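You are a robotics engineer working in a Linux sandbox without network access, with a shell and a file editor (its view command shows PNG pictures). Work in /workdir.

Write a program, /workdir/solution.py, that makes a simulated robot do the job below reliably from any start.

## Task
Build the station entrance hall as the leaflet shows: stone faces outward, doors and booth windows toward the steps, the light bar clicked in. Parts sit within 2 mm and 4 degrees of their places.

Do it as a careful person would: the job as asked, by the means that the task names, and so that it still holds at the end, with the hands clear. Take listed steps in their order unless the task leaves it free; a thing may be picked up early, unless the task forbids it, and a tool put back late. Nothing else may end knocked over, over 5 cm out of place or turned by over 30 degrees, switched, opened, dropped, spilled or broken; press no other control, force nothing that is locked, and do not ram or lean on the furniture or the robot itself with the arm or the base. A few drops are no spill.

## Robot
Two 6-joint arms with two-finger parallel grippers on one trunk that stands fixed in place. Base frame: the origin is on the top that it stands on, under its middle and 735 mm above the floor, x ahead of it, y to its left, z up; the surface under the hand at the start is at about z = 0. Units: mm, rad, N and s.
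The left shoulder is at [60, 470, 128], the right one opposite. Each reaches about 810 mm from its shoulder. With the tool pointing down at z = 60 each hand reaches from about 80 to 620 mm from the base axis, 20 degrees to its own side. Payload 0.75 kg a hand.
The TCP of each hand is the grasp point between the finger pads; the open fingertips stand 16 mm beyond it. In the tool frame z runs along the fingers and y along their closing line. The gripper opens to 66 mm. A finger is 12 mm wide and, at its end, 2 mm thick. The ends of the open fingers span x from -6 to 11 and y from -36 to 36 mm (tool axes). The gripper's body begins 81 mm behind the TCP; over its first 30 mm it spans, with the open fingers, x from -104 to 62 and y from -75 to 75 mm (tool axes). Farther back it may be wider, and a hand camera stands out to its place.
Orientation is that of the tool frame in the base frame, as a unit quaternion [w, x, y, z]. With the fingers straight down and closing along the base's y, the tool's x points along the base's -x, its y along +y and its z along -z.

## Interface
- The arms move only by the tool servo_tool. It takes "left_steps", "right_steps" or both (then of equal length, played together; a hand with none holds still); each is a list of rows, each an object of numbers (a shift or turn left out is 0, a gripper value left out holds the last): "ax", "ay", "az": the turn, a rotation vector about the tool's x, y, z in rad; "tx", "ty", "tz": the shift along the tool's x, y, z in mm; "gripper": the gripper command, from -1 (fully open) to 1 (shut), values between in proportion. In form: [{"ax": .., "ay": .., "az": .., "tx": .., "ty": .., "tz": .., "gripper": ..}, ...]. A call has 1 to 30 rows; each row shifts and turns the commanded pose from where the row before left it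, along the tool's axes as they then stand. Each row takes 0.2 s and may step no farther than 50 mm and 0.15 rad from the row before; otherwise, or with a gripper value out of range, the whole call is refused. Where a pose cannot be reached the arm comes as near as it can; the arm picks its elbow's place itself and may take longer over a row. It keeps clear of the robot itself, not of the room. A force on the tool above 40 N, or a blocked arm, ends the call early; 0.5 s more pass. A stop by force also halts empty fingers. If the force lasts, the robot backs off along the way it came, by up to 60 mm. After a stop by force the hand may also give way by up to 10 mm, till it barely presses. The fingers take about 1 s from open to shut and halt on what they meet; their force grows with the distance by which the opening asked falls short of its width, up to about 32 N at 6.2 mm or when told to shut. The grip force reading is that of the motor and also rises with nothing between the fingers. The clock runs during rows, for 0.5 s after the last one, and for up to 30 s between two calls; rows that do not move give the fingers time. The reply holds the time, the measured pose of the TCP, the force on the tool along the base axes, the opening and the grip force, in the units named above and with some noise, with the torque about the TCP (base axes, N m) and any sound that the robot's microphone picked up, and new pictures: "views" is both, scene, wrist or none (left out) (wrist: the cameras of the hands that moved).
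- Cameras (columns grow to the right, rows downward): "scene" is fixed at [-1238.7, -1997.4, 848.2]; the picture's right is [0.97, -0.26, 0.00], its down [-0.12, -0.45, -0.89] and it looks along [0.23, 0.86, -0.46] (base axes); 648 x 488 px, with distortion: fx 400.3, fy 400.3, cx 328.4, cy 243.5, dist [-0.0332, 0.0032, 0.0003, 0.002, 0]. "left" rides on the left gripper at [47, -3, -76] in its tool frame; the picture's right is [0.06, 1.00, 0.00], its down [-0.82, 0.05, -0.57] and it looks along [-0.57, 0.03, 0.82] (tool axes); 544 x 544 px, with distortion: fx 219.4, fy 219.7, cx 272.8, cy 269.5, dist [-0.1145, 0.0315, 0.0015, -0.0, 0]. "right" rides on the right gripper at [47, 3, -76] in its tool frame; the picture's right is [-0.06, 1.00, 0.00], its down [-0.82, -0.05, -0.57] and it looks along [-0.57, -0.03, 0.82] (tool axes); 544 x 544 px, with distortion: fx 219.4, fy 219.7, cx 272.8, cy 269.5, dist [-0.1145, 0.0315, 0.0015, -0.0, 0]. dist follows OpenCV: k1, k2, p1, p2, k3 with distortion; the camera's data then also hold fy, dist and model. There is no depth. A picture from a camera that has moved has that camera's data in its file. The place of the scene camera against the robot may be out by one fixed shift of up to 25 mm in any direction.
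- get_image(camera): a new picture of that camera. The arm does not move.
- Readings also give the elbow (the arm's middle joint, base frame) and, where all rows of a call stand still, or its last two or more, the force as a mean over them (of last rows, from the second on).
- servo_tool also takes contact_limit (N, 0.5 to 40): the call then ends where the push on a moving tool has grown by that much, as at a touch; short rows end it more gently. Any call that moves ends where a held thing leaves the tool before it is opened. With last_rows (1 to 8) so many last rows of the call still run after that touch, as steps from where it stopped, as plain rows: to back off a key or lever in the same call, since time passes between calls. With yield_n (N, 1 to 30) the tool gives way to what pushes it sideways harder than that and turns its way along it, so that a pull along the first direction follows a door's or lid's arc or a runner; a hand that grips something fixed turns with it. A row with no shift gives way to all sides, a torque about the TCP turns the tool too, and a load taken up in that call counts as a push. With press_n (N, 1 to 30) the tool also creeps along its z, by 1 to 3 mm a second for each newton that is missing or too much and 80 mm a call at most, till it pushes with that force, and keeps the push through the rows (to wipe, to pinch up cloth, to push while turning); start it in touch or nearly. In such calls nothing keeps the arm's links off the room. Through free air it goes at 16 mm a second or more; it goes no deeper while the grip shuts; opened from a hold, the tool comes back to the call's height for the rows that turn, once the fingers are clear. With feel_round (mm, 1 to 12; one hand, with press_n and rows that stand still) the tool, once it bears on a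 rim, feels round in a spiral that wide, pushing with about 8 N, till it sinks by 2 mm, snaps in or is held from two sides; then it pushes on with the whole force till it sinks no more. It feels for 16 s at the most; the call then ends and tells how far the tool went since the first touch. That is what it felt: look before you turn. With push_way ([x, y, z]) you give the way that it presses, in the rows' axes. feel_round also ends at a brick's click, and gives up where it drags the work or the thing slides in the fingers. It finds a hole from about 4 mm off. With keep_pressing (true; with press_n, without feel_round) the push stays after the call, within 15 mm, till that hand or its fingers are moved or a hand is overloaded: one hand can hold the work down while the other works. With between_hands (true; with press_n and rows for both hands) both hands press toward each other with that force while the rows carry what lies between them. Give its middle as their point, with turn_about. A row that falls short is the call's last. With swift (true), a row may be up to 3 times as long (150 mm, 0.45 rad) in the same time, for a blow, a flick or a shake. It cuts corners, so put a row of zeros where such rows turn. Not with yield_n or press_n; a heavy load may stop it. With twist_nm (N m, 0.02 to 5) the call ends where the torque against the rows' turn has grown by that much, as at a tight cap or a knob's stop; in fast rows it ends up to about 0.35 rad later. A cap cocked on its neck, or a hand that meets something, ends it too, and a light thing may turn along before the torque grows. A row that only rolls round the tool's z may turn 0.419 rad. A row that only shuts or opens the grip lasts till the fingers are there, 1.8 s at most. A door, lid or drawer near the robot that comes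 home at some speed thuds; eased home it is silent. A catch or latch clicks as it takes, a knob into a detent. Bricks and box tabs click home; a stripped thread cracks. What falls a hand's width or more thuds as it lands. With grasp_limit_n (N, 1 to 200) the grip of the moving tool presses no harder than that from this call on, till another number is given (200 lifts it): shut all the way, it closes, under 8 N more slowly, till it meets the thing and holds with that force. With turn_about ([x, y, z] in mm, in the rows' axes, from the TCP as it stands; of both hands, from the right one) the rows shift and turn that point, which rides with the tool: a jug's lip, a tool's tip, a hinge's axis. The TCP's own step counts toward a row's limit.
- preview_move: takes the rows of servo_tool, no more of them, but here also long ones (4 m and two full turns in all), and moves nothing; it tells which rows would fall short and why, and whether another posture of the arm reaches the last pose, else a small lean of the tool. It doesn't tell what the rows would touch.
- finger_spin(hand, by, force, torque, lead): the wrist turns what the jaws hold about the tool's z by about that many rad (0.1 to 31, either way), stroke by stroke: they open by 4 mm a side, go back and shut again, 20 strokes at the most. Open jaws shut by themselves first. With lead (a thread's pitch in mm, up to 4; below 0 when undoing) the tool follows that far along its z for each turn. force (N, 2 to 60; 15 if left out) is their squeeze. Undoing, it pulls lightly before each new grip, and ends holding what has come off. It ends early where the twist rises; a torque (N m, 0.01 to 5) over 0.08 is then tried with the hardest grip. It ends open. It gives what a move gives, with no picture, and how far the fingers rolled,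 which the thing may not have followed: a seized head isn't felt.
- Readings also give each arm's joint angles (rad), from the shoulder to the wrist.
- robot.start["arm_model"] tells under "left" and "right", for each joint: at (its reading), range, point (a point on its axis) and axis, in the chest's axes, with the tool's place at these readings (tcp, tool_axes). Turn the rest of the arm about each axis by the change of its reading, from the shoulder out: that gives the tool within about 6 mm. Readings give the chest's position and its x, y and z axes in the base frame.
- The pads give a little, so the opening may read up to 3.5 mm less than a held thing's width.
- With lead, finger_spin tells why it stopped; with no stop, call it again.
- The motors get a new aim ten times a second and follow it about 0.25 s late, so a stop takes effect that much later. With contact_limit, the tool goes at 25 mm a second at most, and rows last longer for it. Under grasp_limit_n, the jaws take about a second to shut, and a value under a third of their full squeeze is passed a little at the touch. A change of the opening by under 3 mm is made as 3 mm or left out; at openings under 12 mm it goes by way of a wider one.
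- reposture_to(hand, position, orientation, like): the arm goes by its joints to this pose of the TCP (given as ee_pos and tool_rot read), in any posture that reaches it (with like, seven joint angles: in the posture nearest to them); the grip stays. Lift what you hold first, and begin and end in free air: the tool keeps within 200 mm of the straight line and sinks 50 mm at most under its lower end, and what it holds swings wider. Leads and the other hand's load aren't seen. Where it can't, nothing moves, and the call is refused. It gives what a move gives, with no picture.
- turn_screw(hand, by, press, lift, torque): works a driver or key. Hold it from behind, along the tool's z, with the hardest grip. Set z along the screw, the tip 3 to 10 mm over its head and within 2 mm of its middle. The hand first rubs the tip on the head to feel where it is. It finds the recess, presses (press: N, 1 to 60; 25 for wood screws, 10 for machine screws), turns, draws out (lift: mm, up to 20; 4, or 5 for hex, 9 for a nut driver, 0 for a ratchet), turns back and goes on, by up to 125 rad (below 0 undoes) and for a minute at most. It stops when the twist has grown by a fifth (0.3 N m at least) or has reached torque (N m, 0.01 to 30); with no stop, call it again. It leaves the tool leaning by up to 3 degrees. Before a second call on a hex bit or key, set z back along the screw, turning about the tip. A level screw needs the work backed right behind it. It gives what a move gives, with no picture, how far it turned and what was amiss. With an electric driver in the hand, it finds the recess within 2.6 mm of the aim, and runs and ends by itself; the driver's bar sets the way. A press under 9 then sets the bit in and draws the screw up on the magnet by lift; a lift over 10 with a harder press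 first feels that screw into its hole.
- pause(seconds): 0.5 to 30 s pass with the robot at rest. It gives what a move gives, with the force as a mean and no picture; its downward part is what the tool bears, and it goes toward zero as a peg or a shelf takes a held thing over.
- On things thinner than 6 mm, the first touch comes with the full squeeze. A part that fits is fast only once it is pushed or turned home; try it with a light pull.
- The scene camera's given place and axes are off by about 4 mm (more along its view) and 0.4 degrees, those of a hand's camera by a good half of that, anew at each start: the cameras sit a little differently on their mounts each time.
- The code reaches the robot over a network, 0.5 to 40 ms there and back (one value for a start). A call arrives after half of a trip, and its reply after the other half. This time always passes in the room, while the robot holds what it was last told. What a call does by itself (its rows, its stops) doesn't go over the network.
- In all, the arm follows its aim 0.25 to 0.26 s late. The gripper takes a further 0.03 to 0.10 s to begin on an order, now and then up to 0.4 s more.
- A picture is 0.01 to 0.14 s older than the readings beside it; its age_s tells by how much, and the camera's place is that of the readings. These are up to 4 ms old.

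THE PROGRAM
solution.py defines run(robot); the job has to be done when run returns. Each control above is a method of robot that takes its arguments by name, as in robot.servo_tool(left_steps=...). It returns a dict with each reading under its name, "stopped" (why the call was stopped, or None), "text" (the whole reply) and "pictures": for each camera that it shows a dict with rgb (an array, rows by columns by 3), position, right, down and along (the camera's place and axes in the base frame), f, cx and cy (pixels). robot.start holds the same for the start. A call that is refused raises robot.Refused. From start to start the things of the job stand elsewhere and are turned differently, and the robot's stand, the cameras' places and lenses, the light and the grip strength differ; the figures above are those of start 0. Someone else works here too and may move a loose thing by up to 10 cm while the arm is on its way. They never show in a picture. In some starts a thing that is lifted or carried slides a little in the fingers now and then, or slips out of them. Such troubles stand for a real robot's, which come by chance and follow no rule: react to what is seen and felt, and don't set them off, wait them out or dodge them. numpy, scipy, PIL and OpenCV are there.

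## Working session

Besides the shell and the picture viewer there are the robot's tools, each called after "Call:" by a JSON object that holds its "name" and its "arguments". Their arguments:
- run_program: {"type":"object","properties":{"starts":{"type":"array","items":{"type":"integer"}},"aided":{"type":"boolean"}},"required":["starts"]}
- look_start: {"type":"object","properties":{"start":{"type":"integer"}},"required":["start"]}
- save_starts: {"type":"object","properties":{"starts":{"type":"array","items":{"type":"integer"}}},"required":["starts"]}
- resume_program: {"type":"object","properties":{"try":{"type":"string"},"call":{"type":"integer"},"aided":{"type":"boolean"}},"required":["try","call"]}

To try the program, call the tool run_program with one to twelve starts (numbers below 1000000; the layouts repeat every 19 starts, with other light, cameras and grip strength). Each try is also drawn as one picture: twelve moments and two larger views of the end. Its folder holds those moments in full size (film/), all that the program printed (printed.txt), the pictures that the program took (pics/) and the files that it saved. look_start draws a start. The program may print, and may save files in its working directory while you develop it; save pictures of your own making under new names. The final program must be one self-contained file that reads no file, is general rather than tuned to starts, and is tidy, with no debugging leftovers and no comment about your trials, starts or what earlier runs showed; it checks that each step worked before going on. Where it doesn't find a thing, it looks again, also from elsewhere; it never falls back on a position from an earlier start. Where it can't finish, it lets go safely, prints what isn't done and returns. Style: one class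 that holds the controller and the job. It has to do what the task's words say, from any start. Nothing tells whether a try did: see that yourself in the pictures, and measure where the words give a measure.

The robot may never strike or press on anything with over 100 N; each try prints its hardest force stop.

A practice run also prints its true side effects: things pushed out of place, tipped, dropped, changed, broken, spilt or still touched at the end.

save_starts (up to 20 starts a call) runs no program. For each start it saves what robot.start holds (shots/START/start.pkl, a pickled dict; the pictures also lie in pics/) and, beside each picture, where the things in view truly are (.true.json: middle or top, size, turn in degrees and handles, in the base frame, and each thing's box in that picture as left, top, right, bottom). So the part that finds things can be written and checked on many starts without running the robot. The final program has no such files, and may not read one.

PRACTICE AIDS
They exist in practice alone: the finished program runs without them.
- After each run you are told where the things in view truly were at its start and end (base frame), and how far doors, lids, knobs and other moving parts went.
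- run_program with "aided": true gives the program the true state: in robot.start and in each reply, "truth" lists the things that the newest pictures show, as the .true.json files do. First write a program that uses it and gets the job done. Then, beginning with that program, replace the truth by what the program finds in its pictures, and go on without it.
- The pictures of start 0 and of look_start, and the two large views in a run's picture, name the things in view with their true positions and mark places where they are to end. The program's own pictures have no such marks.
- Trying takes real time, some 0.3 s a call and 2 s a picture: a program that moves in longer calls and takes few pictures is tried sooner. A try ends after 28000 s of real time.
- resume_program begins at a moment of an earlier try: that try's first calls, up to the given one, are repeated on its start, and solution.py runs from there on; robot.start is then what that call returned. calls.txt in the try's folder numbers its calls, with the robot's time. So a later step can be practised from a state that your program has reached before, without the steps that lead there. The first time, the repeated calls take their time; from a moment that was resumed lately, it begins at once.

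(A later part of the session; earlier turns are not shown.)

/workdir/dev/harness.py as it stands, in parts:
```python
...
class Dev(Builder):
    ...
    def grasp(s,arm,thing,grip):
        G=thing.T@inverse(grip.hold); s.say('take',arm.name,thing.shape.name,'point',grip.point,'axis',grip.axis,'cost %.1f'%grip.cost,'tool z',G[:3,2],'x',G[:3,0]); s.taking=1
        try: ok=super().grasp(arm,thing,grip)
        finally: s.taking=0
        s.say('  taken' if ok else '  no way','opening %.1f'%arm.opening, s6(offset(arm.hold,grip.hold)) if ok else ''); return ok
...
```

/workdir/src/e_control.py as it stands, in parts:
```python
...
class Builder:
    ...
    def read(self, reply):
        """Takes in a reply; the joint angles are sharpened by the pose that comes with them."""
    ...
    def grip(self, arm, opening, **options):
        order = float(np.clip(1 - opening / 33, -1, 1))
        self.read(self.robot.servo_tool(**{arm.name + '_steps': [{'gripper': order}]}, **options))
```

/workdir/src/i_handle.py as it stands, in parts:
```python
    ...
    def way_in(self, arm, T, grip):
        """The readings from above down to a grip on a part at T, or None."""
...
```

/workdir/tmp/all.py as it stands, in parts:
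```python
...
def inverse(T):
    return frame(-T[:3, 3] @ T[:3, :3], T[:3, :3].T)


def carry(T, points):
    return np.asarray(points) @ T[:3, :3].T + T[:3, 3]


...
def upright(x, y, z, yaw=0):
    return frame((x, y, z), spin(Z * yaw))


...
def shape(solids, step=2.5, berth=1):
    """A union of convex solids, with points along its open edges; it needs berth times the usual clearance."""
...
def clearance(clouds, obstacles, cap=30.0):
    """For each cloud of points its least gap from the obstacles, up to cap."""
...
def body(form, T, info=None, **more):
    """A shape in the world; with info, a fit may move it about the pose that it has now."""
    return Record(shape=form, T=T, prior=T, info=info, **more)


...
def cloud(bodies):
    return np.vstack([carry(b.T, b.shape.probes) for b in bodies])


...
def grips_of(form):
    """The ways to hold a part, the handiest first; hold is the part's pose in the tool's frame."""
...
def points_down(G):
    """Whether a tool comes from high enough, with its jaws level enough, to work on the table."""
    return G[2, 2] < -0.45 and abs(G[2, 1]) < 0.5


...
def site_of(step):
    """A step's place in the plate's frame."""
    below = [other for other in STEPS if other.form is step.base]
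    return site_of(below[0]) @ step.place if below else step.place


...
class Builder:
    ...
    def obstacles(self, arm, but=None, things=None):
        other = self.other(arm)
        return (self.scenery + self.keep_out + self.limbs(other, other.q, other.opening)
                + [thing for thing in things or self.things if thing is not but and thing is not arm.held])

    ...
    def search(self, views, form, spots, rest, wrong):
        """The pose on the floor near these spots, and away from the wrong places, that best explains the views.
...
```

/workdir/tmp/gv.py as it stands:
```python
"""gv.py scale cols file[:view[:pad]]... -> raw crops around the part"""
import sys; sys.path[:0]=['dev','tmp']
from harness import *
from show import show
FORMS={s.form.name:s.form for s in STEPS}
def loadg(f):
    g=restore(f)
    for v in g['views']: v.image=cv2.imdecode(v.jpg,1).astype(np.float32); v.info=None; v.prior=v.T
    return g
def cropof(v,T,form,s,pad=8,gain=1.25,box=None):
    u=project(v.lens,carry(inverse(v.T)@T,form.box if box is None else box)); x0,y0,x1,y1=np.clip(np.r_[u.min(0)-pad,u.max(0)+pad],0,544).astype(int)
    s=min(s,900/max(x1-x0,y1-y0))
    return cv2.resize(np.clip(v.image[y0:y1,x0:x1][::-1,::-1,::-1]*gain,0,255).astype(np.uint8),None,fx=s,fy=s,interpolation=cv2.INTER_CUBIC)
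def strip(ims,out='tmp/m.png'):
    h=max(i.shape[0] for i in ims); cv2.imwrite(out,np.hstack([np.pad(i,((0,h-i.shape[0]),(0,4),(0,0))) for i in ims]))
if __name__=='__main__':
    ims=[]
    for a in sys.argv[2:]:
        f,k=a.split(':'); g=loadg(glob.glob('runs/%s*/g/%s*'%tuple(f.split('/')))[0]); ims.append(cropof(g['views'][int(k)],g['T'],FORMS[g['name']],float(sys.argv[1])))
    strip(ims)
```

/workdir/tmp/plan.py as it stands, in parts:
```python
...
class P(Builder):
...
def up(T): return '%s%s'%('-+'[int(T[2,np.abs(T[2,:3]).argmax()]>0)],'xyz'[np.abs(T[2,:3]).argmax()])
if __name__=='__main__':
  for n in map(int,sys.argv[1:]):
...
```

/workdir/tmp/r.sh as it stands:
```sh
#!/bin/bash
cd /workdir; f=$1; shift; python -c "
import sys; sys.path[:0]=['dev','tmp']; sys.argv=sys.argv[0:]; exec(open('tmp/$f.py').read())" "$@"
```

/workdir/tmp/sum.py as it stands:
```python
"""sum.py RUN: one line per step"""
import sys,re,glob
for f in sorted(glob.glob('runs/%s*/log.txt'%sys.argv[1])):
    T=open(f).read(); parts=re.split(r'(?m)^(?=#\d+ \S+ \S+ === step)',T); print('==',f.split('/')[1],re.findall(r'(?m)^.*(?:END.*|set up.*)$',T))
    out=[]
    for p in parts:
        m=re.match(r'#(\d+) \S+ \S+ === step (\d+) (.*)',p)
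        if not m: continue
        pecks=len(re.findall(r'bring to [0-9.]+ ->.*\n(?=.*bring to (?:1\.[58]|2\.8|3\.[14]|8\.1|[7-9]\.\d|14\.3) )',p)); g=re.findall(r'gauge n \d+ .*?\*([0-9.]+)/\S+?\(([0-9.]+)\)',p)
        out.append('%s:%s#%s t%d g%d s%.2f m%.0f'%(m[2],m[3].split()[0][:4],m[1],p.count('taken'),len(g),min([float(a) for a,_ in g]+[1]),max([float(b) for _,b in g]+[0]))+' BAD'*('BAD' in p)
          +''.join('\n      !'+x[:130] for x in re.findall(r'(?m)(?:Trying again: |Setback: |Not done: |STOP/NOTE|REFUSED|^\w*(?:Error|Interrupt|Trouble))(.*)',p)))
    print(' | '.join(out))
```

Call:
{"name": "run_program", "arguments": {"starts": [112,113,116,120], "aided": true}}

```text
start 112: the program ran to its end; ended at 1478 s after 838 calls; force stops 0; side effects: hall turret is still touched; picture: runs/047_start112/film.png
truly, at the start (base frame, mm): window wall middle [405.0, 35.0, 59.0], turned -90.0 degrees; door wall middle [350.0, 35.0, 59.0], turned -90.0 degrees; short side wall middle [295.0, 85.0, 59.0], turned -90.0 degrees; double bench middle [111.0, -97.0, 9.0], turned 179.0 degrees; short side wall middle [295.0, -15.0, 59.0], turned -90.0 degrees; column middle [235.0, 135.0, 62.0], turned -90.0 degrees; column middle [235.0, 95.0, 62.0], turned -90.0 degrees; column middle [235.0, 55.0, 62.0], turned -90.0 degrees; column middle [235.0, 15.0, 62.0], turned -90.0 degrees; column middle [235.0, -25.0, 62.0], turned -90.0 degrees; column middle [235.0, -65.0, 62.0], turned -90.0 degrees; ceiling frame middle [275.0, -435.0, 20.0], turned -90.0 degrees; gabled roof middle [456.0, -531.0, 31.0], turned 155.0 degrees; clock turret middle [366.0, 173.0, 31.0], turned 158.0 degrees; light bar middle [458.0, -200.0, 13.0],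 turned -90.0 degrees; stepped podium middle [343.0, -200.0, 15.0], turned -90.0 degrees
truly, at the end (base frame, mm): window wall middle [405.0, 35.0, 59.0], turned -90.0 degrees; door wall middle [350.0, 35.0, 59.0], turned -90.0 degrees; short side wall middle [295.0, 85.0, 59.0], turned -90.0 degrees; double bench middle [370.0, -244.0, 25.0], turned 90.0 degrees; short side wall middle [295.0, -15.0, 59.0], turned -90.0 degrees; double bench middle [370.0, -156.0, 25.0], turned 90.0 degrees; column middle [235.0, 135.0, 62.0], turned -90.0 degrees; column middle [235.0, 95.0, 62.0], turned -90.0 degrees; column middle [235.0, 55.0, 62.0], turned -90.0 degrees; column middle [235.0, 15.0, 62.0], turned -90.0 degrees; column middle [235.0, -25.0, 62.0], turned -90.0 degrees; column middle [235.0, -65.0, 62.0], turned -90.0 degrees; ceiling frame middle [275.0, -435.0, 20.0], turned -90.0 degrees; gabled roof middle [456.0, -531.0, 31.0], turned 155.0 degrees; clock turret middle [369.0, 170.0, 31.0], turned 162.0 degrees; dome middle [231.0, -314.0, 24.0], turned -10.0 degrees
KeyboardInterrupt: too many setbacks

start 113: the program ran to its end; ended at 1585 s after 1092 calls; force stops 0; side effects: none; picture: runs/047_start113/film.png
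truly, at the start (base frame, mm): window wall middle [405.0, 35.0, 59.0], turned -90.0 degrees; door wall middle [350.0, 35.0, 59.0], turned -90.0 degrees; short side wall middle [295.0, 85.0, 59.0], turned -90.0 degrees; double bench middle [166.0, -71.0, 9.0], turned -88.0 degrees; short side wall middle [295.0, -15.0, 59.0], turned -90.0 degrees; double bench middle [97.0, -328.0, 9.0], turned 103.0 degrees; ticket booth middle [105.0, -74.0, 18.0], turned -54.0 degrees; column middle [235.0, 135.0, 62.0], turned -90.0 degrees; column middle [235.0, 95.0, 62.0], turned -90.0 degrees; column middle [235.0, 55.0, 62.0], turned -90.0 degrees; column middle [235.0, 15.0, 62.0], turned -90.0 degrees; column middle [235.0, -25.0, 62.0], turned -90.0 degrees; column middle [235.0, -65.0, 62.0], turned -90.0 degrees; ceiling frame middle [275.0, -435.0, 20.0], turned -90.0 degrees; gabled roof middle [430.0, -450.0, 31.0], turned -90.0 degrees; clock turret middle [459.0, -76.0, 31.0], turned -180.0 degrees
truly, at the end (base frame, mm): window wall middle [401.0, -200.0, 66.0], turned 90.0 degrees; door wall middle [338.0, -200.0, 66.0], turned -90.0 degrees; short side wall middle [370.0, -280.0, 66.0], turned 0.0 degrees; short side wall middle [370.0, -120.0, 66.0], turned -180.0 degrees; column middle [303.0, -120.0, 69.0], turned 90.0 degrees; column middle [303.0, -152.0, 69.0], turned 90.0 degrees; column middle [303.0, -184.0, 69.0], turned 90.0 degrees; column middle [303.0, -216.0, 69.0], turned -90.0 degrees; column middle [303.0, -248.0, 69.0], turned -90.0 degrees; column middle [304.0, -280.0, 69.0], turned 180.0 degrees; ceiling frame middle [352.0, -200.0, 127.0], turned -90.0 degrees; gabled roof middle [352.0, -201.0, 155.0], turned 90.0 degrees; clock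 turret middle [352.0, -201.0, 193.0], turned 0.0 degrees; dome middle [352.0, -201.0, 223.0], turned 76.0 degrees; stepped podium middle [343.0, -200.0, 15.0], turned -90.0 degrees; green project board middle [450.0, -200.0, 8.0], turned -90.0 degrees

start 116: the program ran to its end; ended at 1763 s after 1070 calls; force stops 0; side effects: none; picture: runs/047_start116/film.png
truly, at the start (base frame, mm): window wall middle [405.0, 35.0, 59.0], turned -90.0 degrees; door wall middle [350.0, 35.0, 59.0], turned -90.0 degrees; short side wall middle [295.0, 85.0, 59.0], turned -90.0 degrees; double bench middle [183.0, -33.0, 15.0], turned -16.0 degrees; short side wall middle [295.0, -15.0, 59.0], turned -90.0 degrees; ticket booth middle [55.0, -101.0, 18.0], turned -177.0 degrees; column middle [235.0, 135.0, 62.0], turned -90.0 degrees; column middle [235.0, 95.0, 62.0], turned -90.0 degrees; column middle [235.0, 55.0, 62.0], turned -90.0 degrees; column middle [235.0, 15.0, 62.0], turned -90.0 degrees; column middle [235.0, -25.0, 62.0], turned -90.0 degrees; column middle [235.0, -65.0, 62.0], turned -90.0 degrees; ceiling frame middle [268.0, -415.0, 20.0], turned 77.0 degrees; gabled roof middle [430.0, -450.0, 31.0], turned -90.0 degrees; clock turret middle [467.0, 52.0, 31.0], turned -75.0 degrees; dome middle [438.0, -323.0, 24.0], turned 99.0 degrees
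truly, at the end (base frame, mm): window wall middle [402.0, -200.0, 66.0], turned 90.0 degrees; door wall middle [338.0, -200.0, 66.0], turned -90.0 degrees; short side wall middle [370.0, -279.0, 66.0], turned 0.0 degrees; short side wall middle [370.0, -120.0, 66.0], turned 180.0 degrees; column middle [304.0, -120.0, 69.0], turned 90.0 degrees; column middle [304.0, -152.0, 69.0], turned 90.0 degrees; column middle [303.0, -184.0, 69.0], turned 90.0 degrees; column middle [303.0, -216.0, 69.0], turned -90.0 degrees; column middle [303.0, -248.0, 69.0], turned -90.0 degrees; column middle [303.0, -280.0, 69.0], turned 180.0 degrees; ceiling frame middle [352.0, -200.0, 127.0], turned -90.0 degrees; gabled roof middle [352.0, -200.0, 155.0], turned -90.0 degrees; clock turret middle [352.0, -200.0, 193.0], turned 0.0 degrees; stepped podium middle [343.0, -200.0, 15.0], turned -90.0 degrees; green project board middle [450.0, -200.0, 8.0], turned -90.0 degrees; green club t-shirt middle [84.0, -730.0, 30.0], its own corners (two of the hem, then the upper outer ends) [[6.0, -709.0, 2.0], [72.0, -759.0, 5.0], [71.0, -816.0, 1.0], [29.0, -641.0, 1.0]], the middle of its top edge [182.0, -755.0, 9.0], 18% lying open
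KeyboardInterrupt: too many setbacks

start 120: the program ran to its end; ended at 1297 s after 859 calls; force stops 0; side effects: none; picture: runs/047_start120/film.png
truly, at the start (base frame, mm): window wall middle [405.0, 35.0, 59.0], turned -90.0 degrees; door wall middle [350.0, 35.0, 59.0], turned -90.0 degrees; short side wall middle [295.0, 85.0, 59.0], turned -90.0 degrees; double bench middle [192.0, -39.0, 18.0], turned -38.0 degrees; short side wall middle [295.0, -15.0, 59.0], turned -90.0 degrees; double bench middle [128.0, -246.0, 9.0], turned 111.0 degrees; ticket booth middle [132.0, -129.0, 18.0], turned -55.0 degrees; column middle [235.0, 135.0, 62.0], turned -90.0 degrees; column middle [235.0, 95.0, 62.0], turned -90.0 degrees; column middle [235.0, 55.0, 62.0], turned -90.0 degrees; column middle [235.0, 15.0, 62.0], turned -90.0 degrees; column middle [235.0, -25.0, 62.0], turned -90.0 degrees; column middle [235.0, -65.0, 62.0], turned -90.0 degrees; ceiling frame middle [275.0, -435.0, 20.0], turned -90.0 degrees; gabled roof middle [414.0, -446.0, 31.0], turned -90.0 degrees; clock turret middle [454.0, 111.0, 31.0], turned 90.0 degrees
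truly, at the end (base frame, mm): window wall middle [402.0, -200.0, 66.0], turned 90.0 degrees; door wall middle [338.0, -201.0, 66.0], turned -90.0 degrees; short side wall middle [370.0, -280.0, 66.0], turned 0.0 degrees; short side wall middle [370.0, -120.0, 66.0], turned 180.0 degrees; column middle [303.0, -120.0, 69.0], turned 90.0 degrees; column middle [304.0, -152.0, 69.0], turned 90.0 degrees; column middle [304.0, -184.0, 69.0], turned -90.0 degrees; column middle [304.0, -217.0, 69.0], turned -90.0 degrees; column middle [304.0, -248.0, 69.0], turned -90.0 degrees; column middle [304.0, -280.0, 69.0], turned -180.0 degrees; ceiling frame middle [352.0, -200.0, 127.0], turned -90.0 degrees; gabled roof middle [414.0, -446.0, 31.0], turned -90.0 degrees; clock turret middle [454.0, 111.0, 31.0], turned 90.0 degrees; light bar middle [489.0, -135.0, 13.0], turned -90.0 degrees; stepped podium middle [343.0, -200.0, 15.0], turned -90.0 degrees; green project board middle [450.0, -200.0, 8.0], turned -90.0 degrees
KeyboardInterrupt: too many setbacks
```

```bash
cd /workdir; python tmp/sum.py 047 | cut -c1-900
```

```text
== 047_start112 ["#132 217s c128 set up; missing ['booth', 'bench']", '#838 1478s c510 END wall 1458 rss 298 MB']
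99:way#132 t1 g0 s1.00 m0 | 99:way#163 t0 g0 s1.00 m0 | 0:benc#163 t1 g0 s1.00 m0 | 1:benc#213 t1 g0 s1.00 m0 | 2:boot#288 t0 g0 s1.00 m0 BAD
      !the booth is not in sight.
      !the booth is not in sight.
      !the booth is not in sight.
      !the fingers did not get hold of the booth.
      !the fingers did not get hold of the booth.
      !the fingers did not get hold of the booth.
      !the fingers did not get hold of the booth.
      !the fingers did not get hold of the booth.
      !the fingers did not get hold of the booth.
      !the fingers did not get hold of the booth.
      !: too many setbacks
== 047_start113 ['#57 97s c39 set up; missing []', '#1092 1585s c365 END wall 1718 rss 289 MB']
99:way#57 t1 g0 s1.00 m0 | 99:way#87 t0 g0 s1.00 m0 | 0:benc#87 t1 g0 s1.00 m0 | 1:benc#126 t2 g0 s1.00 m0 | 2:boot#258 t1 g0 s1.00 m0 | 3:wind#321 t1 g0 s1.00 m0 | 4:side#362 t1 g0 s1.00 m0 | 5:side#400 t1 g0 s1.00 m0 | 6:door#443 t1 g0 s1.00 m0 | 7:colu#519 t1 g0 s1.00 m0 | 8:colu#556 t1 g0 s1.00 m0 | 9:colu#595 t1 g0 s1.00 m0 | 10:colu#634 t1 g0 s1.00 m0 | 11:colu#674 t1 g0 s1.00 m0 | 12:colu#764 t1 g0 s1.00 m0 | 13:ceil#803 t1 g0 s1.00 m0 | 14:ligh#845 t1 g0 s1.00 m0
      ! None | heard: snap | 15:roof#893 t1 g0 s1.00 m0 | 16:turr#935 t1 g0 s1.00 m0 | 17:dome#981 t1 g0 s1.00 m0 | 98:fina#1023 t1 g0 s1.00 m0
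== 047_start116 ['#57 100s c43 set up; missing []', '#1070 1763s c509 END wall 1976 rss 401 MB']
99:way#57 t1 g0 s1.00 m0 | 99:way#89 t0 g0 s1.00 m0 | 0:benc#89 t1 g0 s1.00 m0 | 1:benc#135 t1 g0 s1.00 m0 | 2:boot#179 t1 g0 s1.00 m0 | 3:wind#224 t1 g0 s1.00 m0 | 4:side#265 t1 g0 s1.00 m0 | 5:side#310 t1 g0 s1.00 m0 | 6:door#354 t1 g0 s1.00 m0 | 7:colu#418 t1 g0 s1.00 m0 | 8:colu#460 t1 g0 s1.00 m0 | 9:colu#504 t1 g0 s1.00 m0 | 10:colu#547 t1 g0 s1.00 m0 | 11:colu#624 t1 g0 s1.00 m0 | 12:colu#669 t1 g0 s1.00 m0 | 13:ceil#714 t1 g0 s1.00 m0 | 14:ligh#801 t1 g0 s1.00 m0
      ! None | heard: snap | 15:roof#874 t1 g0 s1.00 m0 | 16:turr#917 t1 g0 s1.00 m0 | 17:dome#976 t0 g0 s1.00 m0
      !the dome is no longer where it was.
      !no grip was found for the dome.
      !no grip was found for the dome.
      !no grip was found for the dome.
      !no grip was found for the dome.
      !no grip was found for the dome.
      !no grip was found for the dome.
      !no grip was found for the dome.
      !no grip was found for the dome.
      !no grip was found for the dome.
      !: too many setbacks
== 047_start120 ['#57 100s c48 set up; missing []', '#859 1296s c326 END wall 1408 rss 378 MB']
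99:way#57 t0 g0 s1.00 m0
      !the light bar is no longer where it was. | 99:way#71 t0 g0 s1.00 m0
      !no grip was found for the light bar. | 0:benc#79 t1 g0 s1.00 m0 | 1:benc#123 t1 g0 s1.00 m0 | 2:boot#163 t1 g0 s1.00 m0 | 3:wind#204 t1 g0 s1.00 m0 | 4:side#277 t1 g0 s1.00 m0 | 5:side#376 t1 g0 s1.00 m0 | 6:door#417 t1 g0 s1.00 m0 | 7:colu#463 t1 g0 s1.00 m0 | 8:colu#503 t1 g0 s1.00 m0 | 9:colu#544 t1 g0 s1.00 m0 | 10:colu#592 t1 g0 s1.00 m0 | 11:colu#640 t1 g0 s1.00 m0 | 12:colu#677 t1 g0 s1.00 m0 | 13:ceil#723 t2 g0 s1.00 m0
      ! stopped in row 4 (right hand): the held thing left the tool; the commanded pose is now the measured one | stopped in row 4 (right
      !the ceiling frame has left the fingers. | 14:ligh#792 t0 g0 s1.00 m0
      !no grip was found for the light bar.
      !no grip was found for the light bar.
      !no grip was found for the light bar.
      !no grip was found for the light bar.
      !no grip was found for the light bar.
      !no grip was found for the light bar.
      !no grip was found for the light bar.
      !: too many setbacks
```

```bash
cd /workdir && sed -i 's/gauge n \\d+ \.\*?/gauge n \\d+\\S* .*?/' tmp/sum.py; echo 120; sed -n 1,45p runs/047_start120/log.txt | cut -c1-210; echo 116;  grep -n -A14 "step 17" runs/047_start116/log.txt | cut -c1-210; echo 112; sed -n 1,24p runs/047_start112/log.txt | cut -c1-180;  grep -A22 "step 2 " runs/047_start112/log.txt | cut -c1-210
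```

```text
120
#57 100s c48 set up; missing []
    roof          merit 0.97 share 0.64 at (414.2 -446.7 31.7) yaw -89.5 tilt 0.0 truth [ 414. -446.   31.] -90 0
    window wall   merit 0.78 share 0.71 at (404.3 35.6 59.4) yaw -89.9 tilt 0.0 truth [405.  35.  59.] -90 0
    door wall     merit 0.82 share 0.76 at (349.3 35.6 59.5) yaw -89.9 tilt 0.0 truth [350.  35.  59.] -90 0
    ceiling frame merit 1.03 share 0.71 at (274.6 -435.6 20.3) yaw -89.9 tilt 0.0 truth [ 275. -435.   20.] -90 0
    side wall     merit 0.79 share 0.73 at (294.1 -14.3 60.2) yaw -89.6 tilt 0.0 truth [295. -15.  59.] -90 0
    side wall     merit 0.73 share 0.00 at (294.1 85.9 59.5) yaw -89.6 tilt 0.0 truth [295.  85.  59.] -90 0
    light bar     merit 0.89 share 0.60 at (458.4 -199.9 13.5) yaw -90.1 tilt 0.0
    turret        merit 0.77 share 0.00 at (455.0 113.8 30.3) yaw -90.4 tilt 0.0 truth [454. 111.  31.] 90 0
    booth         merit 0.88 share 0.70 at (130.3 -128.5 17.8) yaw -55.0 tilt 0.0 truth [ 132. -129.   18.] -55 0
    column        merit 0.66 share 0.70 at (234.2 -24.0 62.7) yaw -90.1 tilt 0.0 truth [235. -25.  62.] -90 0
    column        merit 0.73 share 0.53 at (234.2 16.2 62.7) yaw -90.3 tilt 0.0 truth [235.  15.  62.] -90 0
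    column        merit 0.72 share 0.00 at (234.1 56.2 62.6) yaw -90.4 tilt 0.0 truth [235.  55.  62.] -90 0
    column        merit 0.79 share 0.66 at (234.1 -64.2 62.4) yaw -90.0 tilt 0.0 truth [235. -65.  62.] -90 0
    column        merit 0.65 share 0.00 at (234.0 96.4 62.6) yaw -87.7 tilt 0.0 truth [235.  95.  62.] -90 0
    column        merit 0.65 share 0.00 at (233.9 136.8 63.1) yaw -89.6 tilt 0.0 truth [235. 135.  62.] -90 0
    bench         merit 0.68 share 0.72 at (190.6 -37.9 17.9) yaw -38.0 tilt 0.0 truth [192. -39.  18.] -38 0
    bench         merit 0.74 share 0.68 at (126.5 -246.7 8.5) yaw -69.6 tilt 0.0 truth [ 128. -246.    9.] 111 0
    dome          merit 0.69 share 0.44 at (455.1 -321.3 24.3) yaw -34.9 tilt 0.0
    right joints [ 1.01 -0.5   0.47 -2.7  -1.51  1.79] base [-15.2 -7.4 -1.2 | -0.2 0.7 1.7] eye [0.2 -0.3 0.2 | -0.2 0.2 0.0] sd [0.4 0.4 1.1 | 0.1 0.1 0.3]
    left joints [ 1.46 -0.13  0.34 -3.43 -0.54  1.02] base [-42.6 -7.8 -0.2 | 0.0 -0.5 1.7] eye [0.2 1.8 0.5 | -0.2 -0.2 -0.0] sd [1.6 1.2 1.4 | 0.2 0.2 0.3]
#57 100s c48 === step 99 way
#65 114s c50 inspect light bar merit 1.03 share 0.86 front 0.0 at (458.5 -200.2 15.3) yaw -90.0 tilt 0.0
#65 114s c52 take right light bar point [0 0 5] axis [-0. -1. -0.] cost 0.0 tool z [ 0.  0. -1.] x [ 0.03 -1.    0.  ]
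#69 123s c52   refine share 0.00 n 153 [0.0 0.0 0.0 | 0.0 0.0 0.0]
Setback: the light bar is no longer where it was.
#71 126s c57 === step 99 way
#77 136s c59 inspect light bar merit 1.01 share 0.86 front 0.0 at (490.7 -135.4 13.1) yaw 90.6 tilt 0.0
Setback: no grip was found for the light bar.
#79 144s c62 === step 0 bench
#86 160s c64 inspect bench merit 0.64 share 0.60 front 0.0 at (191.6 -38.0 18.1) yaw -38.3 tilt 0.0 truth [192. -39.  18.] -38 0
#86 160s c65 take right bench point [ 0  0 10] axis [1. 0. 0.] cost 3.8 tool z [ 0.3   0.4  -0.87] x [0.51 0.7  0.5 ]
#91 171s c65   refine share 0.53 n 42 [0.2 -1.2 -0.1 | 0.0 0.0 0.4]
#96 175s c65   refine share 0.45 n 51 [-0.1 -0.4 -0.1 | 0.0 0.0 -0.6]
#98 177s c65   taken opening 33.1 [-0.3 -0.0 0.2 | -0.0 0.2 0.0]
#103 190s c66   watch from [ -9. 238. 147.] 2
#105 190s c67   gauge n 63(55+7) *0.73/1.0(1.3) 0.73/0.9(1.6) 0.67/1.2(4.8) change [0.1 -0.0 -1.2 | -0.2 -0.3 -0.3] cams 0.6/0.89 0.6/0.87
           at (369.6 -242.1 44.8) yaw -89.5 tilt 0.3 truth [ 370. -242.   44.] -89 1 goal [-0.6 2.0 20.3 | -0.0 0.3 0.5]
#106 192s c67   bring to 11.0 -> [0.7 0.6 8.5 | 0.1 0.5 0.3] F [0.4 0.6 1.5]
#107 193s c67   bring to 9.0 -> [-0.6 -0.6 8.7 | -0.3 -0.0 -0.3] F [ 2.8  1.9 -2. ]
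#109 193s c68   gauge n 62(55+7) *0.45/0.8(0.2) 0.45/0.9(0.5) 0.37/1.3(5.7) change [-0.0 -0.1 -0.1 | -0.1 0.6 -0.2] cams 0.3/0.89 1.0/0.85
           at (369.2 -244.7 33.1) yaw -90.2 tilt 0.7 truth [ 370. -245.   32.] -90 1 goal [-0.9 -0.7 8.6 | -0.2 0.7 -0.2]
#110 196s c68   bring to 3.5 -> [2.0 3.2 6.1 | 0.4 -0.3 0.2] F [-2.2 -1.1  8.5]
#111 196s c68   bring to 8.0 -> [-0.1 1.5 8.2 | 0.5 -0.0 -0.2] F [ 3.   2.4 -0.1]
#112 197s c68   bring to 3.5 -> [-0.5 -0.4 3.5 | -0.0 -0.1 0.1] F [0.2 1.2 2.1]
116
537:#976 1465s c373 === step 17 dome
538-#984 1484s c377 inspect dome merit 0.71 share 0.59 front 0.0 at (438.4 -323.1 23.2) yaw 15.2 tilt 0.0 truth [ 438. -323.   24.] 99 0
539-#984 1484s c381 take right dome point [0 0 8] axis [1. 0. 0.] cost 2.3 tool z [-0.12  0.49 -0.87] x [-0.21  0.84  0.5 ]
540-#989 1502s c381   refine share 0.00 n 15 [0.0 0.0 0.0 | 0.0 0.0 -0.0]
541-Setback: the dome is no longer where it was.
542-#996 1514s c384 inspect dome merit 0.74 share 0.64 front 0.0 at (475.6 -271.1 23.3) yaw 52.6 tilt 0.0 truth [ 475. -271.   24.] 100 0
543-Setback: no grip was found for the dome.
544-#1004 1540s c398 inspect dome merit 0.73 share 0.62 front 0.0 at (475.2 -272.1 23.9) yaw 51.9 tilt 0.0 truth [ 475. -271.   24.] 100 0
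545-Setback: no grip was found for the dome.
546-#1012 1565s c410 inspect dome merit 0.77 share 0.66 front 0.0 at (475.1 -271.3 23.4) yaw 51.6 tilt 0.0 truth [ 475. -271.   24.] 100 0
547-Setback: no grip was found for the dome.
548-#1020 1591s c423 inspect dome merit 0.68 share 0.58 front 0.0 at (475.3 -272.1 23.9) yaw 51.1 tilt 0.0 truth [ 475. -271.   24.] 100 0
549-Setback: no grip was found for the dome.
550-#1028 1617s c436 inspect dome merit 0.67 share 0.56 front 0.0 at (475.1 -271.6 23.4) yaw 50.6 tilt 0.0 truth [ 475. -271.   24.] 100 0
551-Setback: no grip was found for the dome.
112
#63 107s c74 inspect side wall merit 0.80 share 0.72 front 0.3 at (294.1 85.8 59.9) yaw -90.0 tilt 0.0 truth [295.  85.  59.] -90 0
#71 118s c75 inspect column merit 0.69 share 0.58 front 0.0 at (234.8 -23.0 62.2) yaw -90.7 tilt 0.0 truth [235. -25.  62.] -90 0
#79 129s c77 inspect column merit 0.73 share 0.63 front 0.0 at (234.1 55.8 63.3) yaw -89.0 tilt 0.0 truth [235.  55.  62.] -90 0
#85 137s c78 inspect column merit 0.76 share 0.66 front 0.0 at (234.2 95.8 63.3) yaw -89.2 tilt 0.0 truth [235.  95.  62.] -90 0
#91 145s c80 inspect column merit 0.82 share 0.72 front 0.0 at (234.2 135.9 63.2) yaw -90.5 tilt 0.0 truth [235. 135.  62.] -90 0
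#99 155s c82 inspect turret merit 0.49 share 0.48 front 0.0 at (444.7 44.8 34.6) yaw -129.4 tilt 137.0 truth [366. 173.  31.] 158 0 BAD
#106 171s c87 inspect bench NONE
#112 187s c90 inspect bench merit 0.54 share 0.49 front 0.0 at (110.3 -96.7 8.7) yaw -0.2 tilt 0.0 truth [111. -97.   9.] 179 0
#118 197s c92 inspect dome merit 0.71 share 0.62 front 0.0 at (230.1 -314.6 24.1) yaw -158.7 tilt 0.0 truth [ 231. -314.   24.] -10 0
#132 217s c128 set up; missing ['booth', 'bench']
    roof          merit 0.87 share 0.00 at (456.4 -533.2 29.0) yaw 155.3 tilt 0.0 truth [ 456. -531.   31.] 155 0
    window wall   merit 0.69 share 0.80 at (404.5 35.4 59.5) yaw -90.0 tilt 0.0 truth [405.  35.  59.] -90 0
    ceiling frame merit 0.93 share 0.00 at (274.7 -435.7 20.0) yaw -89.9 tilt 0.0 truth [ 275. -435.   20.] -90 0
    side wall     merit 0.74 share 0.69 at (294.2 -14.4 60.0) yaw -89.7 tilt 0.0 truth [295. -15.  59.] -90 0
    light bar     merit 0.86 share 0.00 at (458.7 -200.1 12.8) yaw 89.9 tilt 0.0
    column        merit 0.61 share 0.00 at (234.2 15.9 63.3) yaw -90.0 tilt 0.0 truth [235.  15.  62.] -90 0
    column        merit 0.69 share 0.53 at (234.3 -63.9 62.2) yaw -90.2 tilt 0.0 truth [235. -65.  62.] -90 0
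    door wall     merit 0.72 share 0.76 at (349.5 35.6 59.4) yaw -89.9 tilt 0.0 truth [350.  35.  59.] -90 0
    side wall     merit 0.80 share 0.69 at (294.1 85.8 59.9) yaw -90.0 tilt 0.0 truth [295.  85.  59.] -90 0
    column        merit 0.69 share 0.00 at (234.8 -23.0 62.2) yaw -90.7 tilt 0.0 truth [235. -25.  62.] -90 0
    column        merit 0.73 share 0.51 at (234.1 55.8 63.3) yaw -89.0 tilt 0.0 truth [235.  55.  62.] -90 0
    column        merit 0.76 share 0.53 at (234.2 95.8 63.3) yaw -89.2 tilt 0.0 truth [235.  95.  62.] -90 0
    column        merit 0.82 share 0.53 at (234.2 135.9 63.2) yaw -90.5 tilt 0.0 truth [235. 135.  62.] -90 0
    turret        merit 0.49 share 0.15 at (444.7 44.8 34.6) yaw -129.4 tilt 137.0 truth [366. 173.  31.] 158 0 BAD
#288 482s c184 === step 2 booth
#360 632s c240 inspect booth NONE
Setback: the booth is not in sight.
#463 836s c323 inspect booth NONE
Setback: the booth is not in sight.
#566 1042s c407 inspect booth NONE
Setback: the booth is not in sight.
#660 1223s c480 inspect booth merit 0.47 share 0.45 front 6.9 at (359.7 160.9 26.7) yaw 158.7 tilt 30.9 truth [448.  41.  27.] -40 0 BAD
#662 1229s c482 take left booth point [ 0  0 30] axis [-1. -0. -0.] cost 0.0 tool z [-0.13 -0.5  -0.86] x [ 0.32  0.8  -0.51]
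#666 1235s c482   refine share 0.56 n 22 [0.7 -2.1 -0.6 | -0.3 3.4 -0.4]
#669 1237s c482   refine share 0.39 n 47 [-0.6 0.5 -0.7 | 0.8 -0.9 0.8]
Setback: the fingers did not get hold of the booth.
#685 1259s c485 inspect booth merit 0.40 share 0.38 front 8.0 at (362.0 160.0 26.0) yaw 161.7 tilt 30.9 truth [448.  41.  27.] -40 0 BAD
#687 1264s c486 take left booth point [ 0  0 30] axis [-1. -0. -0.] cost 0.0 tool z [-0.15 -0.49 -0.86] x [ 0.25  0.82 -0.51]
#691 1272s c486   refine share 0.62 n 21 [0.8 -2.5 -0.7 | -0.4 2.0 -0.4]
#695 1275s c486   refine share 0.41 n 47 [-0.7 0.1 -0.2 | 0.9 -1.2 -0.0]
Setback: the fingers did not get hold of the booth.
#708 1294s c489 inspect booth merit 0.39 share 0.36 front 8.8 at (362.9 160.7 26.2) yaw 160.9 tilt 28.9 truth [448.  41.  27.] -40 0 BAD
#710 1300s c490 take left booth point [ 0  0 30] axis [-1. -0. -0.] cost 0.0 tool z [-0.14 -0.46 -0.88] x [ 0.27  0.83 -0.48]
#714 1305s c490   refine share 0.55 n 21 [0.4 -2.6 -0.8 | -1.3 2.0 0.8]
#717 1307s c490   refine share 0.40 n 47 [-0.4 -0.1 0.2 | 0.2 -1.1 -0.0]
Setback: the fingers did not get hold of the booth.
#730 1325s c493 inspect booth merit 0.41 share 0.38 front 9.0 at (363.3 160.0 26.3) yaw 160.9 tilt 29.6 truth [448.  41.  27.] -40 0 BAD
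```

```bash
cd /workdir && sed -n 99,135p src/c_parts.py; ls runs/047_start116 runs/047_start116/film | head -80
```

```text
# The work board in the plate's frame: mat, steps and battens, racks, and the leaflet that leans behind.
RACKS = ([(174, 14, -235, y) for y in (53, -2)] + [(46, 12, x, -57) for x in (-285, -185)]
         + [(16, 16, -135 - 40 * k, -117) for k in range(6)])
MAT_BOARD = shape([block(760, 520, -PLATE_TOP, -13, PLY, y=98), block(752, 512, -13, -12, MAT, y=98)], 20)
LEAFLET = shape([taper([(-12, (-212, 212), (160, 310)), (252, (-212, 212), (306, 310))], ANY)], 20)
BOARD = [MAT_BOARD,
         shape([taper([(-12, (-72, 72), (-81, -63.5)), (-2, (-72, 72), (-66, -63.5))], PAVING)]
               + [block(114, 8, -12.5, -8, ORANGE, y=y) for y in (-86, 68)]
               + [block(8, 73, -12.5, -8, ORANGE, x, -9) for x in (-99, 99)], 20),
         shape([block(w + 10, d + 10, -12.5, -8, ORANGE, x, y) for w, d, x, y in RACKS], 20),
         LEAFLET]
ROOM = ([shape([box((-60, 900), (-1200, 1200), (-20, 0), TABLE)], 500),
         shape([lathe([(54, 0), (54, 40), (40, 90)], ANY), lathe([(32, 90), (32, 900)], ANY, 8)], 50)]
        + [shape([(lathe(rings, DARK, 8)[0] + (*SHOULDER[hand][:2], 0), DARK) for rings in (
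            [(111, 0), (111, 20)], [(76, 20), (76, 75)], [(60, 75), (60, 170)])], 50, 2) for hand in HANDS])
MAT_EVERYWHERE = shape([box((0, 900), (-1200, 1200), (0, 1), MAT)], 500)
UNSEEN = shape([box((40, 560), (-750, 900), (0, 125), ANY)], 500)

FINGERS = [shape([taper([(z, xs, np.multiply(ys, side)) for z, xs, ys in (
    (16.5, (-3.5, 8.5), (0, 2.5)), (-10, (-12, 16), (0, 11)), (-40, (-23, 26), (3, 28)),
    (-80, (-28, 30), (5, 31)))], HIDDEN)], 4) for side in (-1, 1)]
PALM = shape([box((-28, 28), (-75, 75), (-115, -72), HIDDEN),
              box((-112, -28), (-22, 22), (-138, -91), HIDDEN),
              box((28, 66), (-24, 24), (-115, -68), HIDDEN),
              box((-35, 35), (-35, 35), (-225, -115), HIDDEN)], 8)
LOWER_ARM = shape([box((-35, 35), (-35, 35), (-FOREARM - 30, 25), HIDDEN)], 15)
for limb, spacing in ((FINGERS[0], 5), (FINGERS[1], 5), (PALM, 11), (LOWER_ARM, 25)):
    limb.probes = probes_of(limb, spacing)


def hand_bodies(T, opening):
    return [body(PALM, T)] + [body(finger, T @ frame(Y * side * opening / 2))
                              for finger, side in zip(FINGERS, (-1, 1))]


def cloud(bodies):
    return np.vstack([carry(b.T, b.shape.probes) for b in bodies])
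runs/047_start116:
all.py
calls.pkl
calls.txt
ck_111.pkl
ck_135.pkl
ck_156.pkl
ck_179.pkl
ck_201.pkl
ck_224.pkl
ck_241.pkl
ck_265.pkl
ck_279.pkl
ck_310.pkl
ck_329.pkl
ck_354.pkl
ck_369.pkl
ck_418.pkl
ck_436.pkl
ck_460.pkl
ck_477.pkl
ck_504.pkl
ck_519.pkl
ck_547.pkl
ck_565.pkl
ck_624.pkl
ck_645.pkl
ck_669.pkl
ck_691.pkl
ck_714.pkl
ck_740.pkl
ck_801.pkl
ck_820.pkl
ck_874.pkl
ck_89.pkl
ck_893.pkl
ck_917.pkl
ck_941.pkl
ck_976.pkl
film
film.png
g
log.txt
o
pics
printed.txt
solution.py

runs/047_start116/film:
00_0s.png
01_51s.png
02_121s.png
03_189s.png
04_266s.png
05_419s.png
06_593s.png
07_862s.png
08_1011s.png
09_1246s.png
10_1460s.png
11_1763s.png
```

View /workdir/runs/047_start116/film.png

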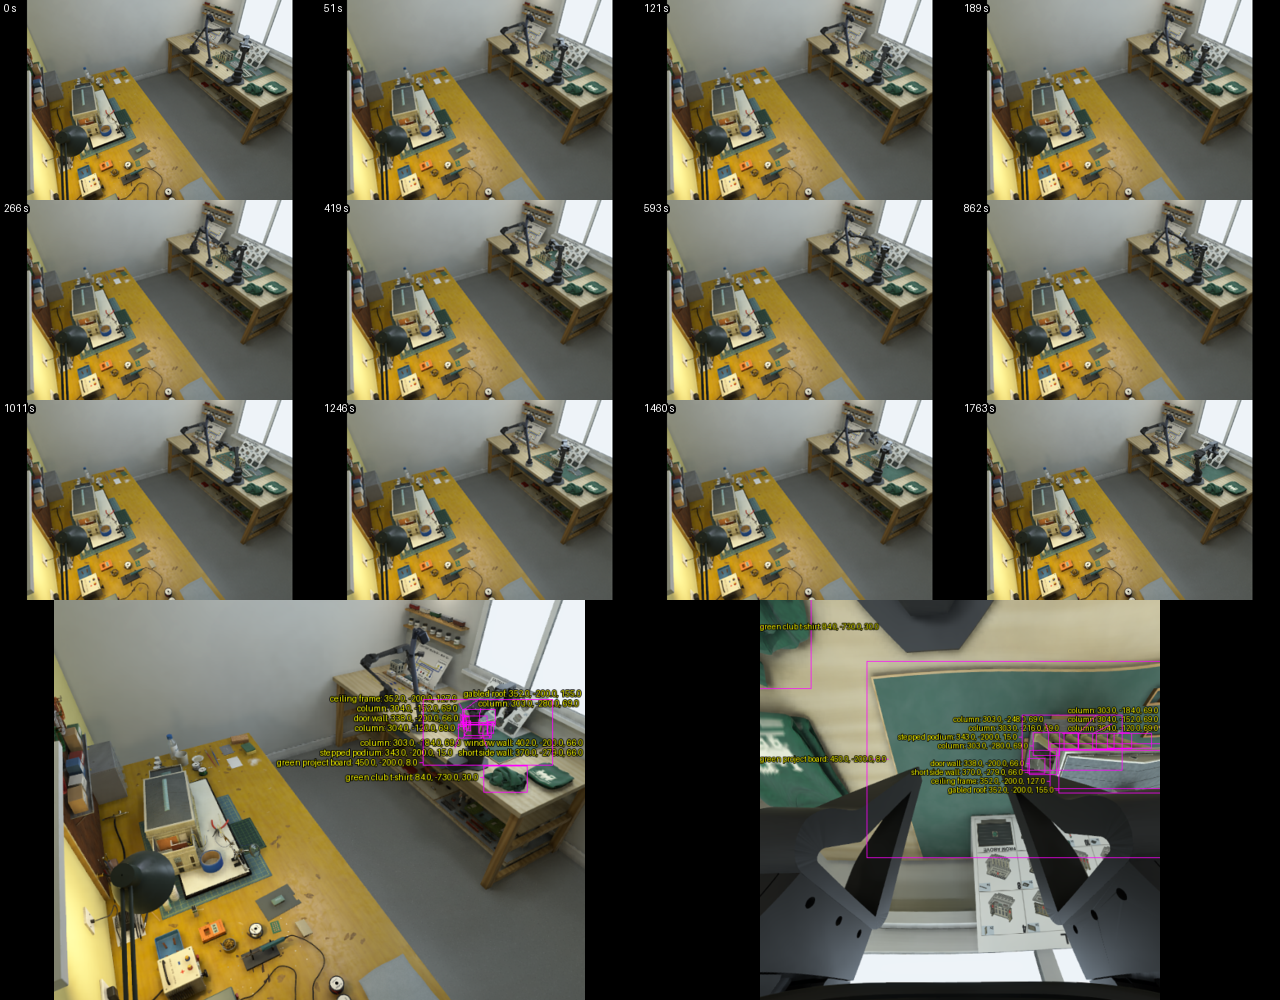

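```bash
cd /workdir && cat > tmp/q5.py <<'E'
from plan import *
def scene(n,form):
    b=P(n); k=[s.form is form for s in STEPS].index(True)
    b.things=[body(s.form,b.plate.T@site_of(s),done=s) for s in STEPS[:k]]; return b
def why(b,arm,thing,grip):
    T=thing.T; G=T@inverse(grip.hold)
    if not points_down(G): return 'down',0
    path=b.way_in(arm,T,grip)
    if path is None: return 'reach',0
    limbs=[b.limbs(arm,q,grip.opening) for q in path]
    fingers,rest=(np.array([cloud(x[k]) for x in limbs]) for k in (slice(1,3),slice(0,4,3)))
    ob=b.obstacles(arm,thing); low=[x for x in ob if carry(x.T,x.shape.box)[:,2].max()<PLATE_TOP+3 and not hasattr(x,'done')]
    if clearance(fingers[-1:],low)[0]<.8: return 'floor',0
    beside=clearance(fingers,[x for x in ob if all(x is not f for f in low)]).min()
    if beside<=2: return 'beside',beside
    a=clearance(rest,ob); return ('above' if a.min()<=5 else 'ok'),a.round(0)
if __name__=='__main__':
  import collections
  for form,T,built in ((DOME,upright(475,-271,9),1),(BAR,upright(490.7,-135.4,9,90*DEG),0),(BAR,upright(490.7,-135.4,9,90*DEG),1)):
    b=scene(2,form if built else BENCH); t=body(form,T,done=False); b.things.append(t)
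    for arm in b.arms:
        R=[(why(b,arm,t,g),g) for g in grips_of(form)]; print(form.name,built,arm.name,collections.Counter(r[0][0] for r in R))
        for (w,a),g in sorted([r for r in R if r[0][0] in('above','ok')],key=lambda r:-r[0][1].min())[:4]:
            G=T@inverse(g.hold); print('    ',w,a,'cost %.1f'%g.cost,g.point,'z',G[:3,2].round(2),'x',G[:3,0].round(2))
E
bash tmp/r.sh q5
```

```text
dome 1 right Counter({'down': 3984, 'beside': 352, 'above': 314, 'reach': 148, 'floor': 121, 'ok': 1})
     ok [ 5.  8.  8. 10.] cost 5.3 [0 0 8] z [ 0.2   0.74 -0.64] x [-0.17 -0.62 -0.77]
     above [3. 6. 7. 9.] cost 3.8 [0 0 8] z [ 0.2   0.74 -0.64] x [-0.17 -0.62 -0.77]
     above [ 7. -0. -0. -0.] cost 1.6 [0 0 8] z [-0.09  0.15 -0.98] x [ 0.49 -0.85 -0.17]
     above [7. 0. 2. 1.] cost 3.8 [0 0 8] z [ 0.    0.5  -0.87] x [0.   0.87 0.5 ]
dome 1 left Counter({'down': 3984, 'reach': 936})
light bar 0 right Counter({'down': 330, 'reach': 72, 'above': 70, 'floor': 61, 'beside': 11})
     above [18. 12.  5. -1.] cost 3.0 [0 0 5] z [ 0.  0. -1.] x [-0. -1.  0.]
     above [18. 12.  5. -1.] cost 3.0 [0 0 5] z [ 0.  0. -1.] x [0. 1. 0.]
     above [18. 12.  5. -1.] cost 7.1 [-58   0   5] z [ 0.  0. -1.] x [-0. -1.  0.]
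     above [18. 12.  5. -1.] cost 7.1 [-58   0   5] z [ 0.  0. -1.] x [0. 1. 0.]
light bar 0 left Counter({'down': 330, 'reach': 196, 'floor': 14, 'beside': 4})
light bar 1 right Counter({'down': 330, 'reach': 72, 'above': 70, 'floor': 61, 'beside': 11})
     above [ 6.  3.  1. -1.] cost 3.0 [0 0 5] z [ 0.  0. -1.] x [-0. -1.  0.]
     above [ 6.  3.  1. -1.] cost 3.0 [0 0 5] z [ 0.  0. -1.] x [0. 1. 0.]
     above [ 6.  3.  1. -1.] cost 7.1 [-58   0   5] z [ 0.  0. -1.] x [-0. -1.  0.]
     above [ 6.  3.  1. -1.] cost 7.1 [-58   0   5] z [ 0.  0. -1.] x [0. 1. 0.]
light bar 1 left Counter({'down': 330, 'reach': 196, 'floor': 14, 'beside': 4})
```

```bash
cd /workdir && for r in 035 036 037 038 039 040 041 042 043 044 045 046 047; do for d in runs/${r}_start*; do [ -d $d ] || continue; f=$d/log.txt; [ -f $f ] || f=$d/printed.txt; echo -n "$(basename $d | sed 's/_start/:/')=$(grep 'no longer' $f | awk '{print $3}' | tr '\n' ',') "; done; echo; done; python - <<'E'
import glob,re,numpy as np
for f in sorted(glob.glob('/workdir/runs/0[234]*_start*/log.txt')):
    L=open(f).read().split('\n'); last={}
    for i,l in enumerate(L):
        m=re.search(r'inspect (.*) merit.* at \((.*?)\)',l)
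        if m: last[m[1]]=np.array(m[2].split(),float)
        m=re.search(r'the (.*) is no longer where',l)
        if m and m[1] in last:
            n=[x for x in L[i:] if 'inspect '+m[1]+' merit' in x][:1]
            if n:
                p=np.array(re.search(r'at \((.*?)\)',n[0])[1].split(),float); d=np.linalg.norm(p-last[m[1]])
                if d>12: print(f.split('/')[3],m[1],last[m[1]].round(),p.round(),round(d))
E
```

```text
035:57= 035:58=bench, 035:59= 035:60= 035:63= 035:65= 035:66= 035:67= 035:69= 035:71= 





041:1052= 041:58= 041:59=light, 041:61=roof, 041:62= 041:64= 041:65=turret, 041:66= 041:67= 041:71= 
042:66= 042:72= 042:73=side, 042:74= 042:75=door,side, 042:76= 042:77= 042:78= 
043:79= 043:80= 043:81= 043:82= 043:83= 043:84=turret, 043:85=booth,booth, 043:86= 043:87= 043:88=light,turret, 
044:100=bench, 044:101= 044:102= 044:103=turret,turret, 044:104= 044:105=bench, 044:106= 044:107= 044:108= 044:109= 
045:103= 045:104= 045:109= 045:91= 045:92= 045:93= 045:94= 045:95=bench, 045:96=ceiling, 045:98= 
046:110= 046:111= 046:112= 046:113=ceiling, 046:114= 046:115= 046:116= 046:117= 046:118= 046:119=ceiling, 
047:112= 047:113= 047:116=dome, 047:120=light, 
031_start14 light bar [ 459. -300.   14.] [ 448. -202.   13.] 98
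032_start3 bench [ 217. -294.   18.] [ 232. -343.   18.] 52
032_start5 light bar [ 459. -200.   15.] [ 452. -266.   13.] 66
032_start5 side wall [ 419. -218.   36.] [ 450. -264.   25.] 56
032_start7 bench [490. 318.   8.] [511. 278.   8.] 46
034_start32 light bar [ 460. -222.   14.] [ 470. -193.   14.] 30
034_start41 light bar [ 468. -118.   12.] [451. -44.  13.] 77
041_start59 light bar [ 459. -200.   13.] [ 465. -118.   12.] 82
041_start61 roof [ 431. -451.   32.] [ 370. -461.   32.] 62
042_start73 side wall [479. 472.  50.] [483. 435.  16.] 50
043_start88 light bar [ 116. -173.    4.] [ 106. -117.    4.] 57
045_start95 bench [132.  17.   9.] [66. 65.  9.] 81
045_start96 ceiling frame [ 283. -474.   21.] [ 304. -411.   20.] 67
047_start116 dome [ 438. -323.   23.] [ 476. -271.   23.] 64
047_start120 light bar [ 458. -200.   15.] [ 491. -135.   13.] 72
```

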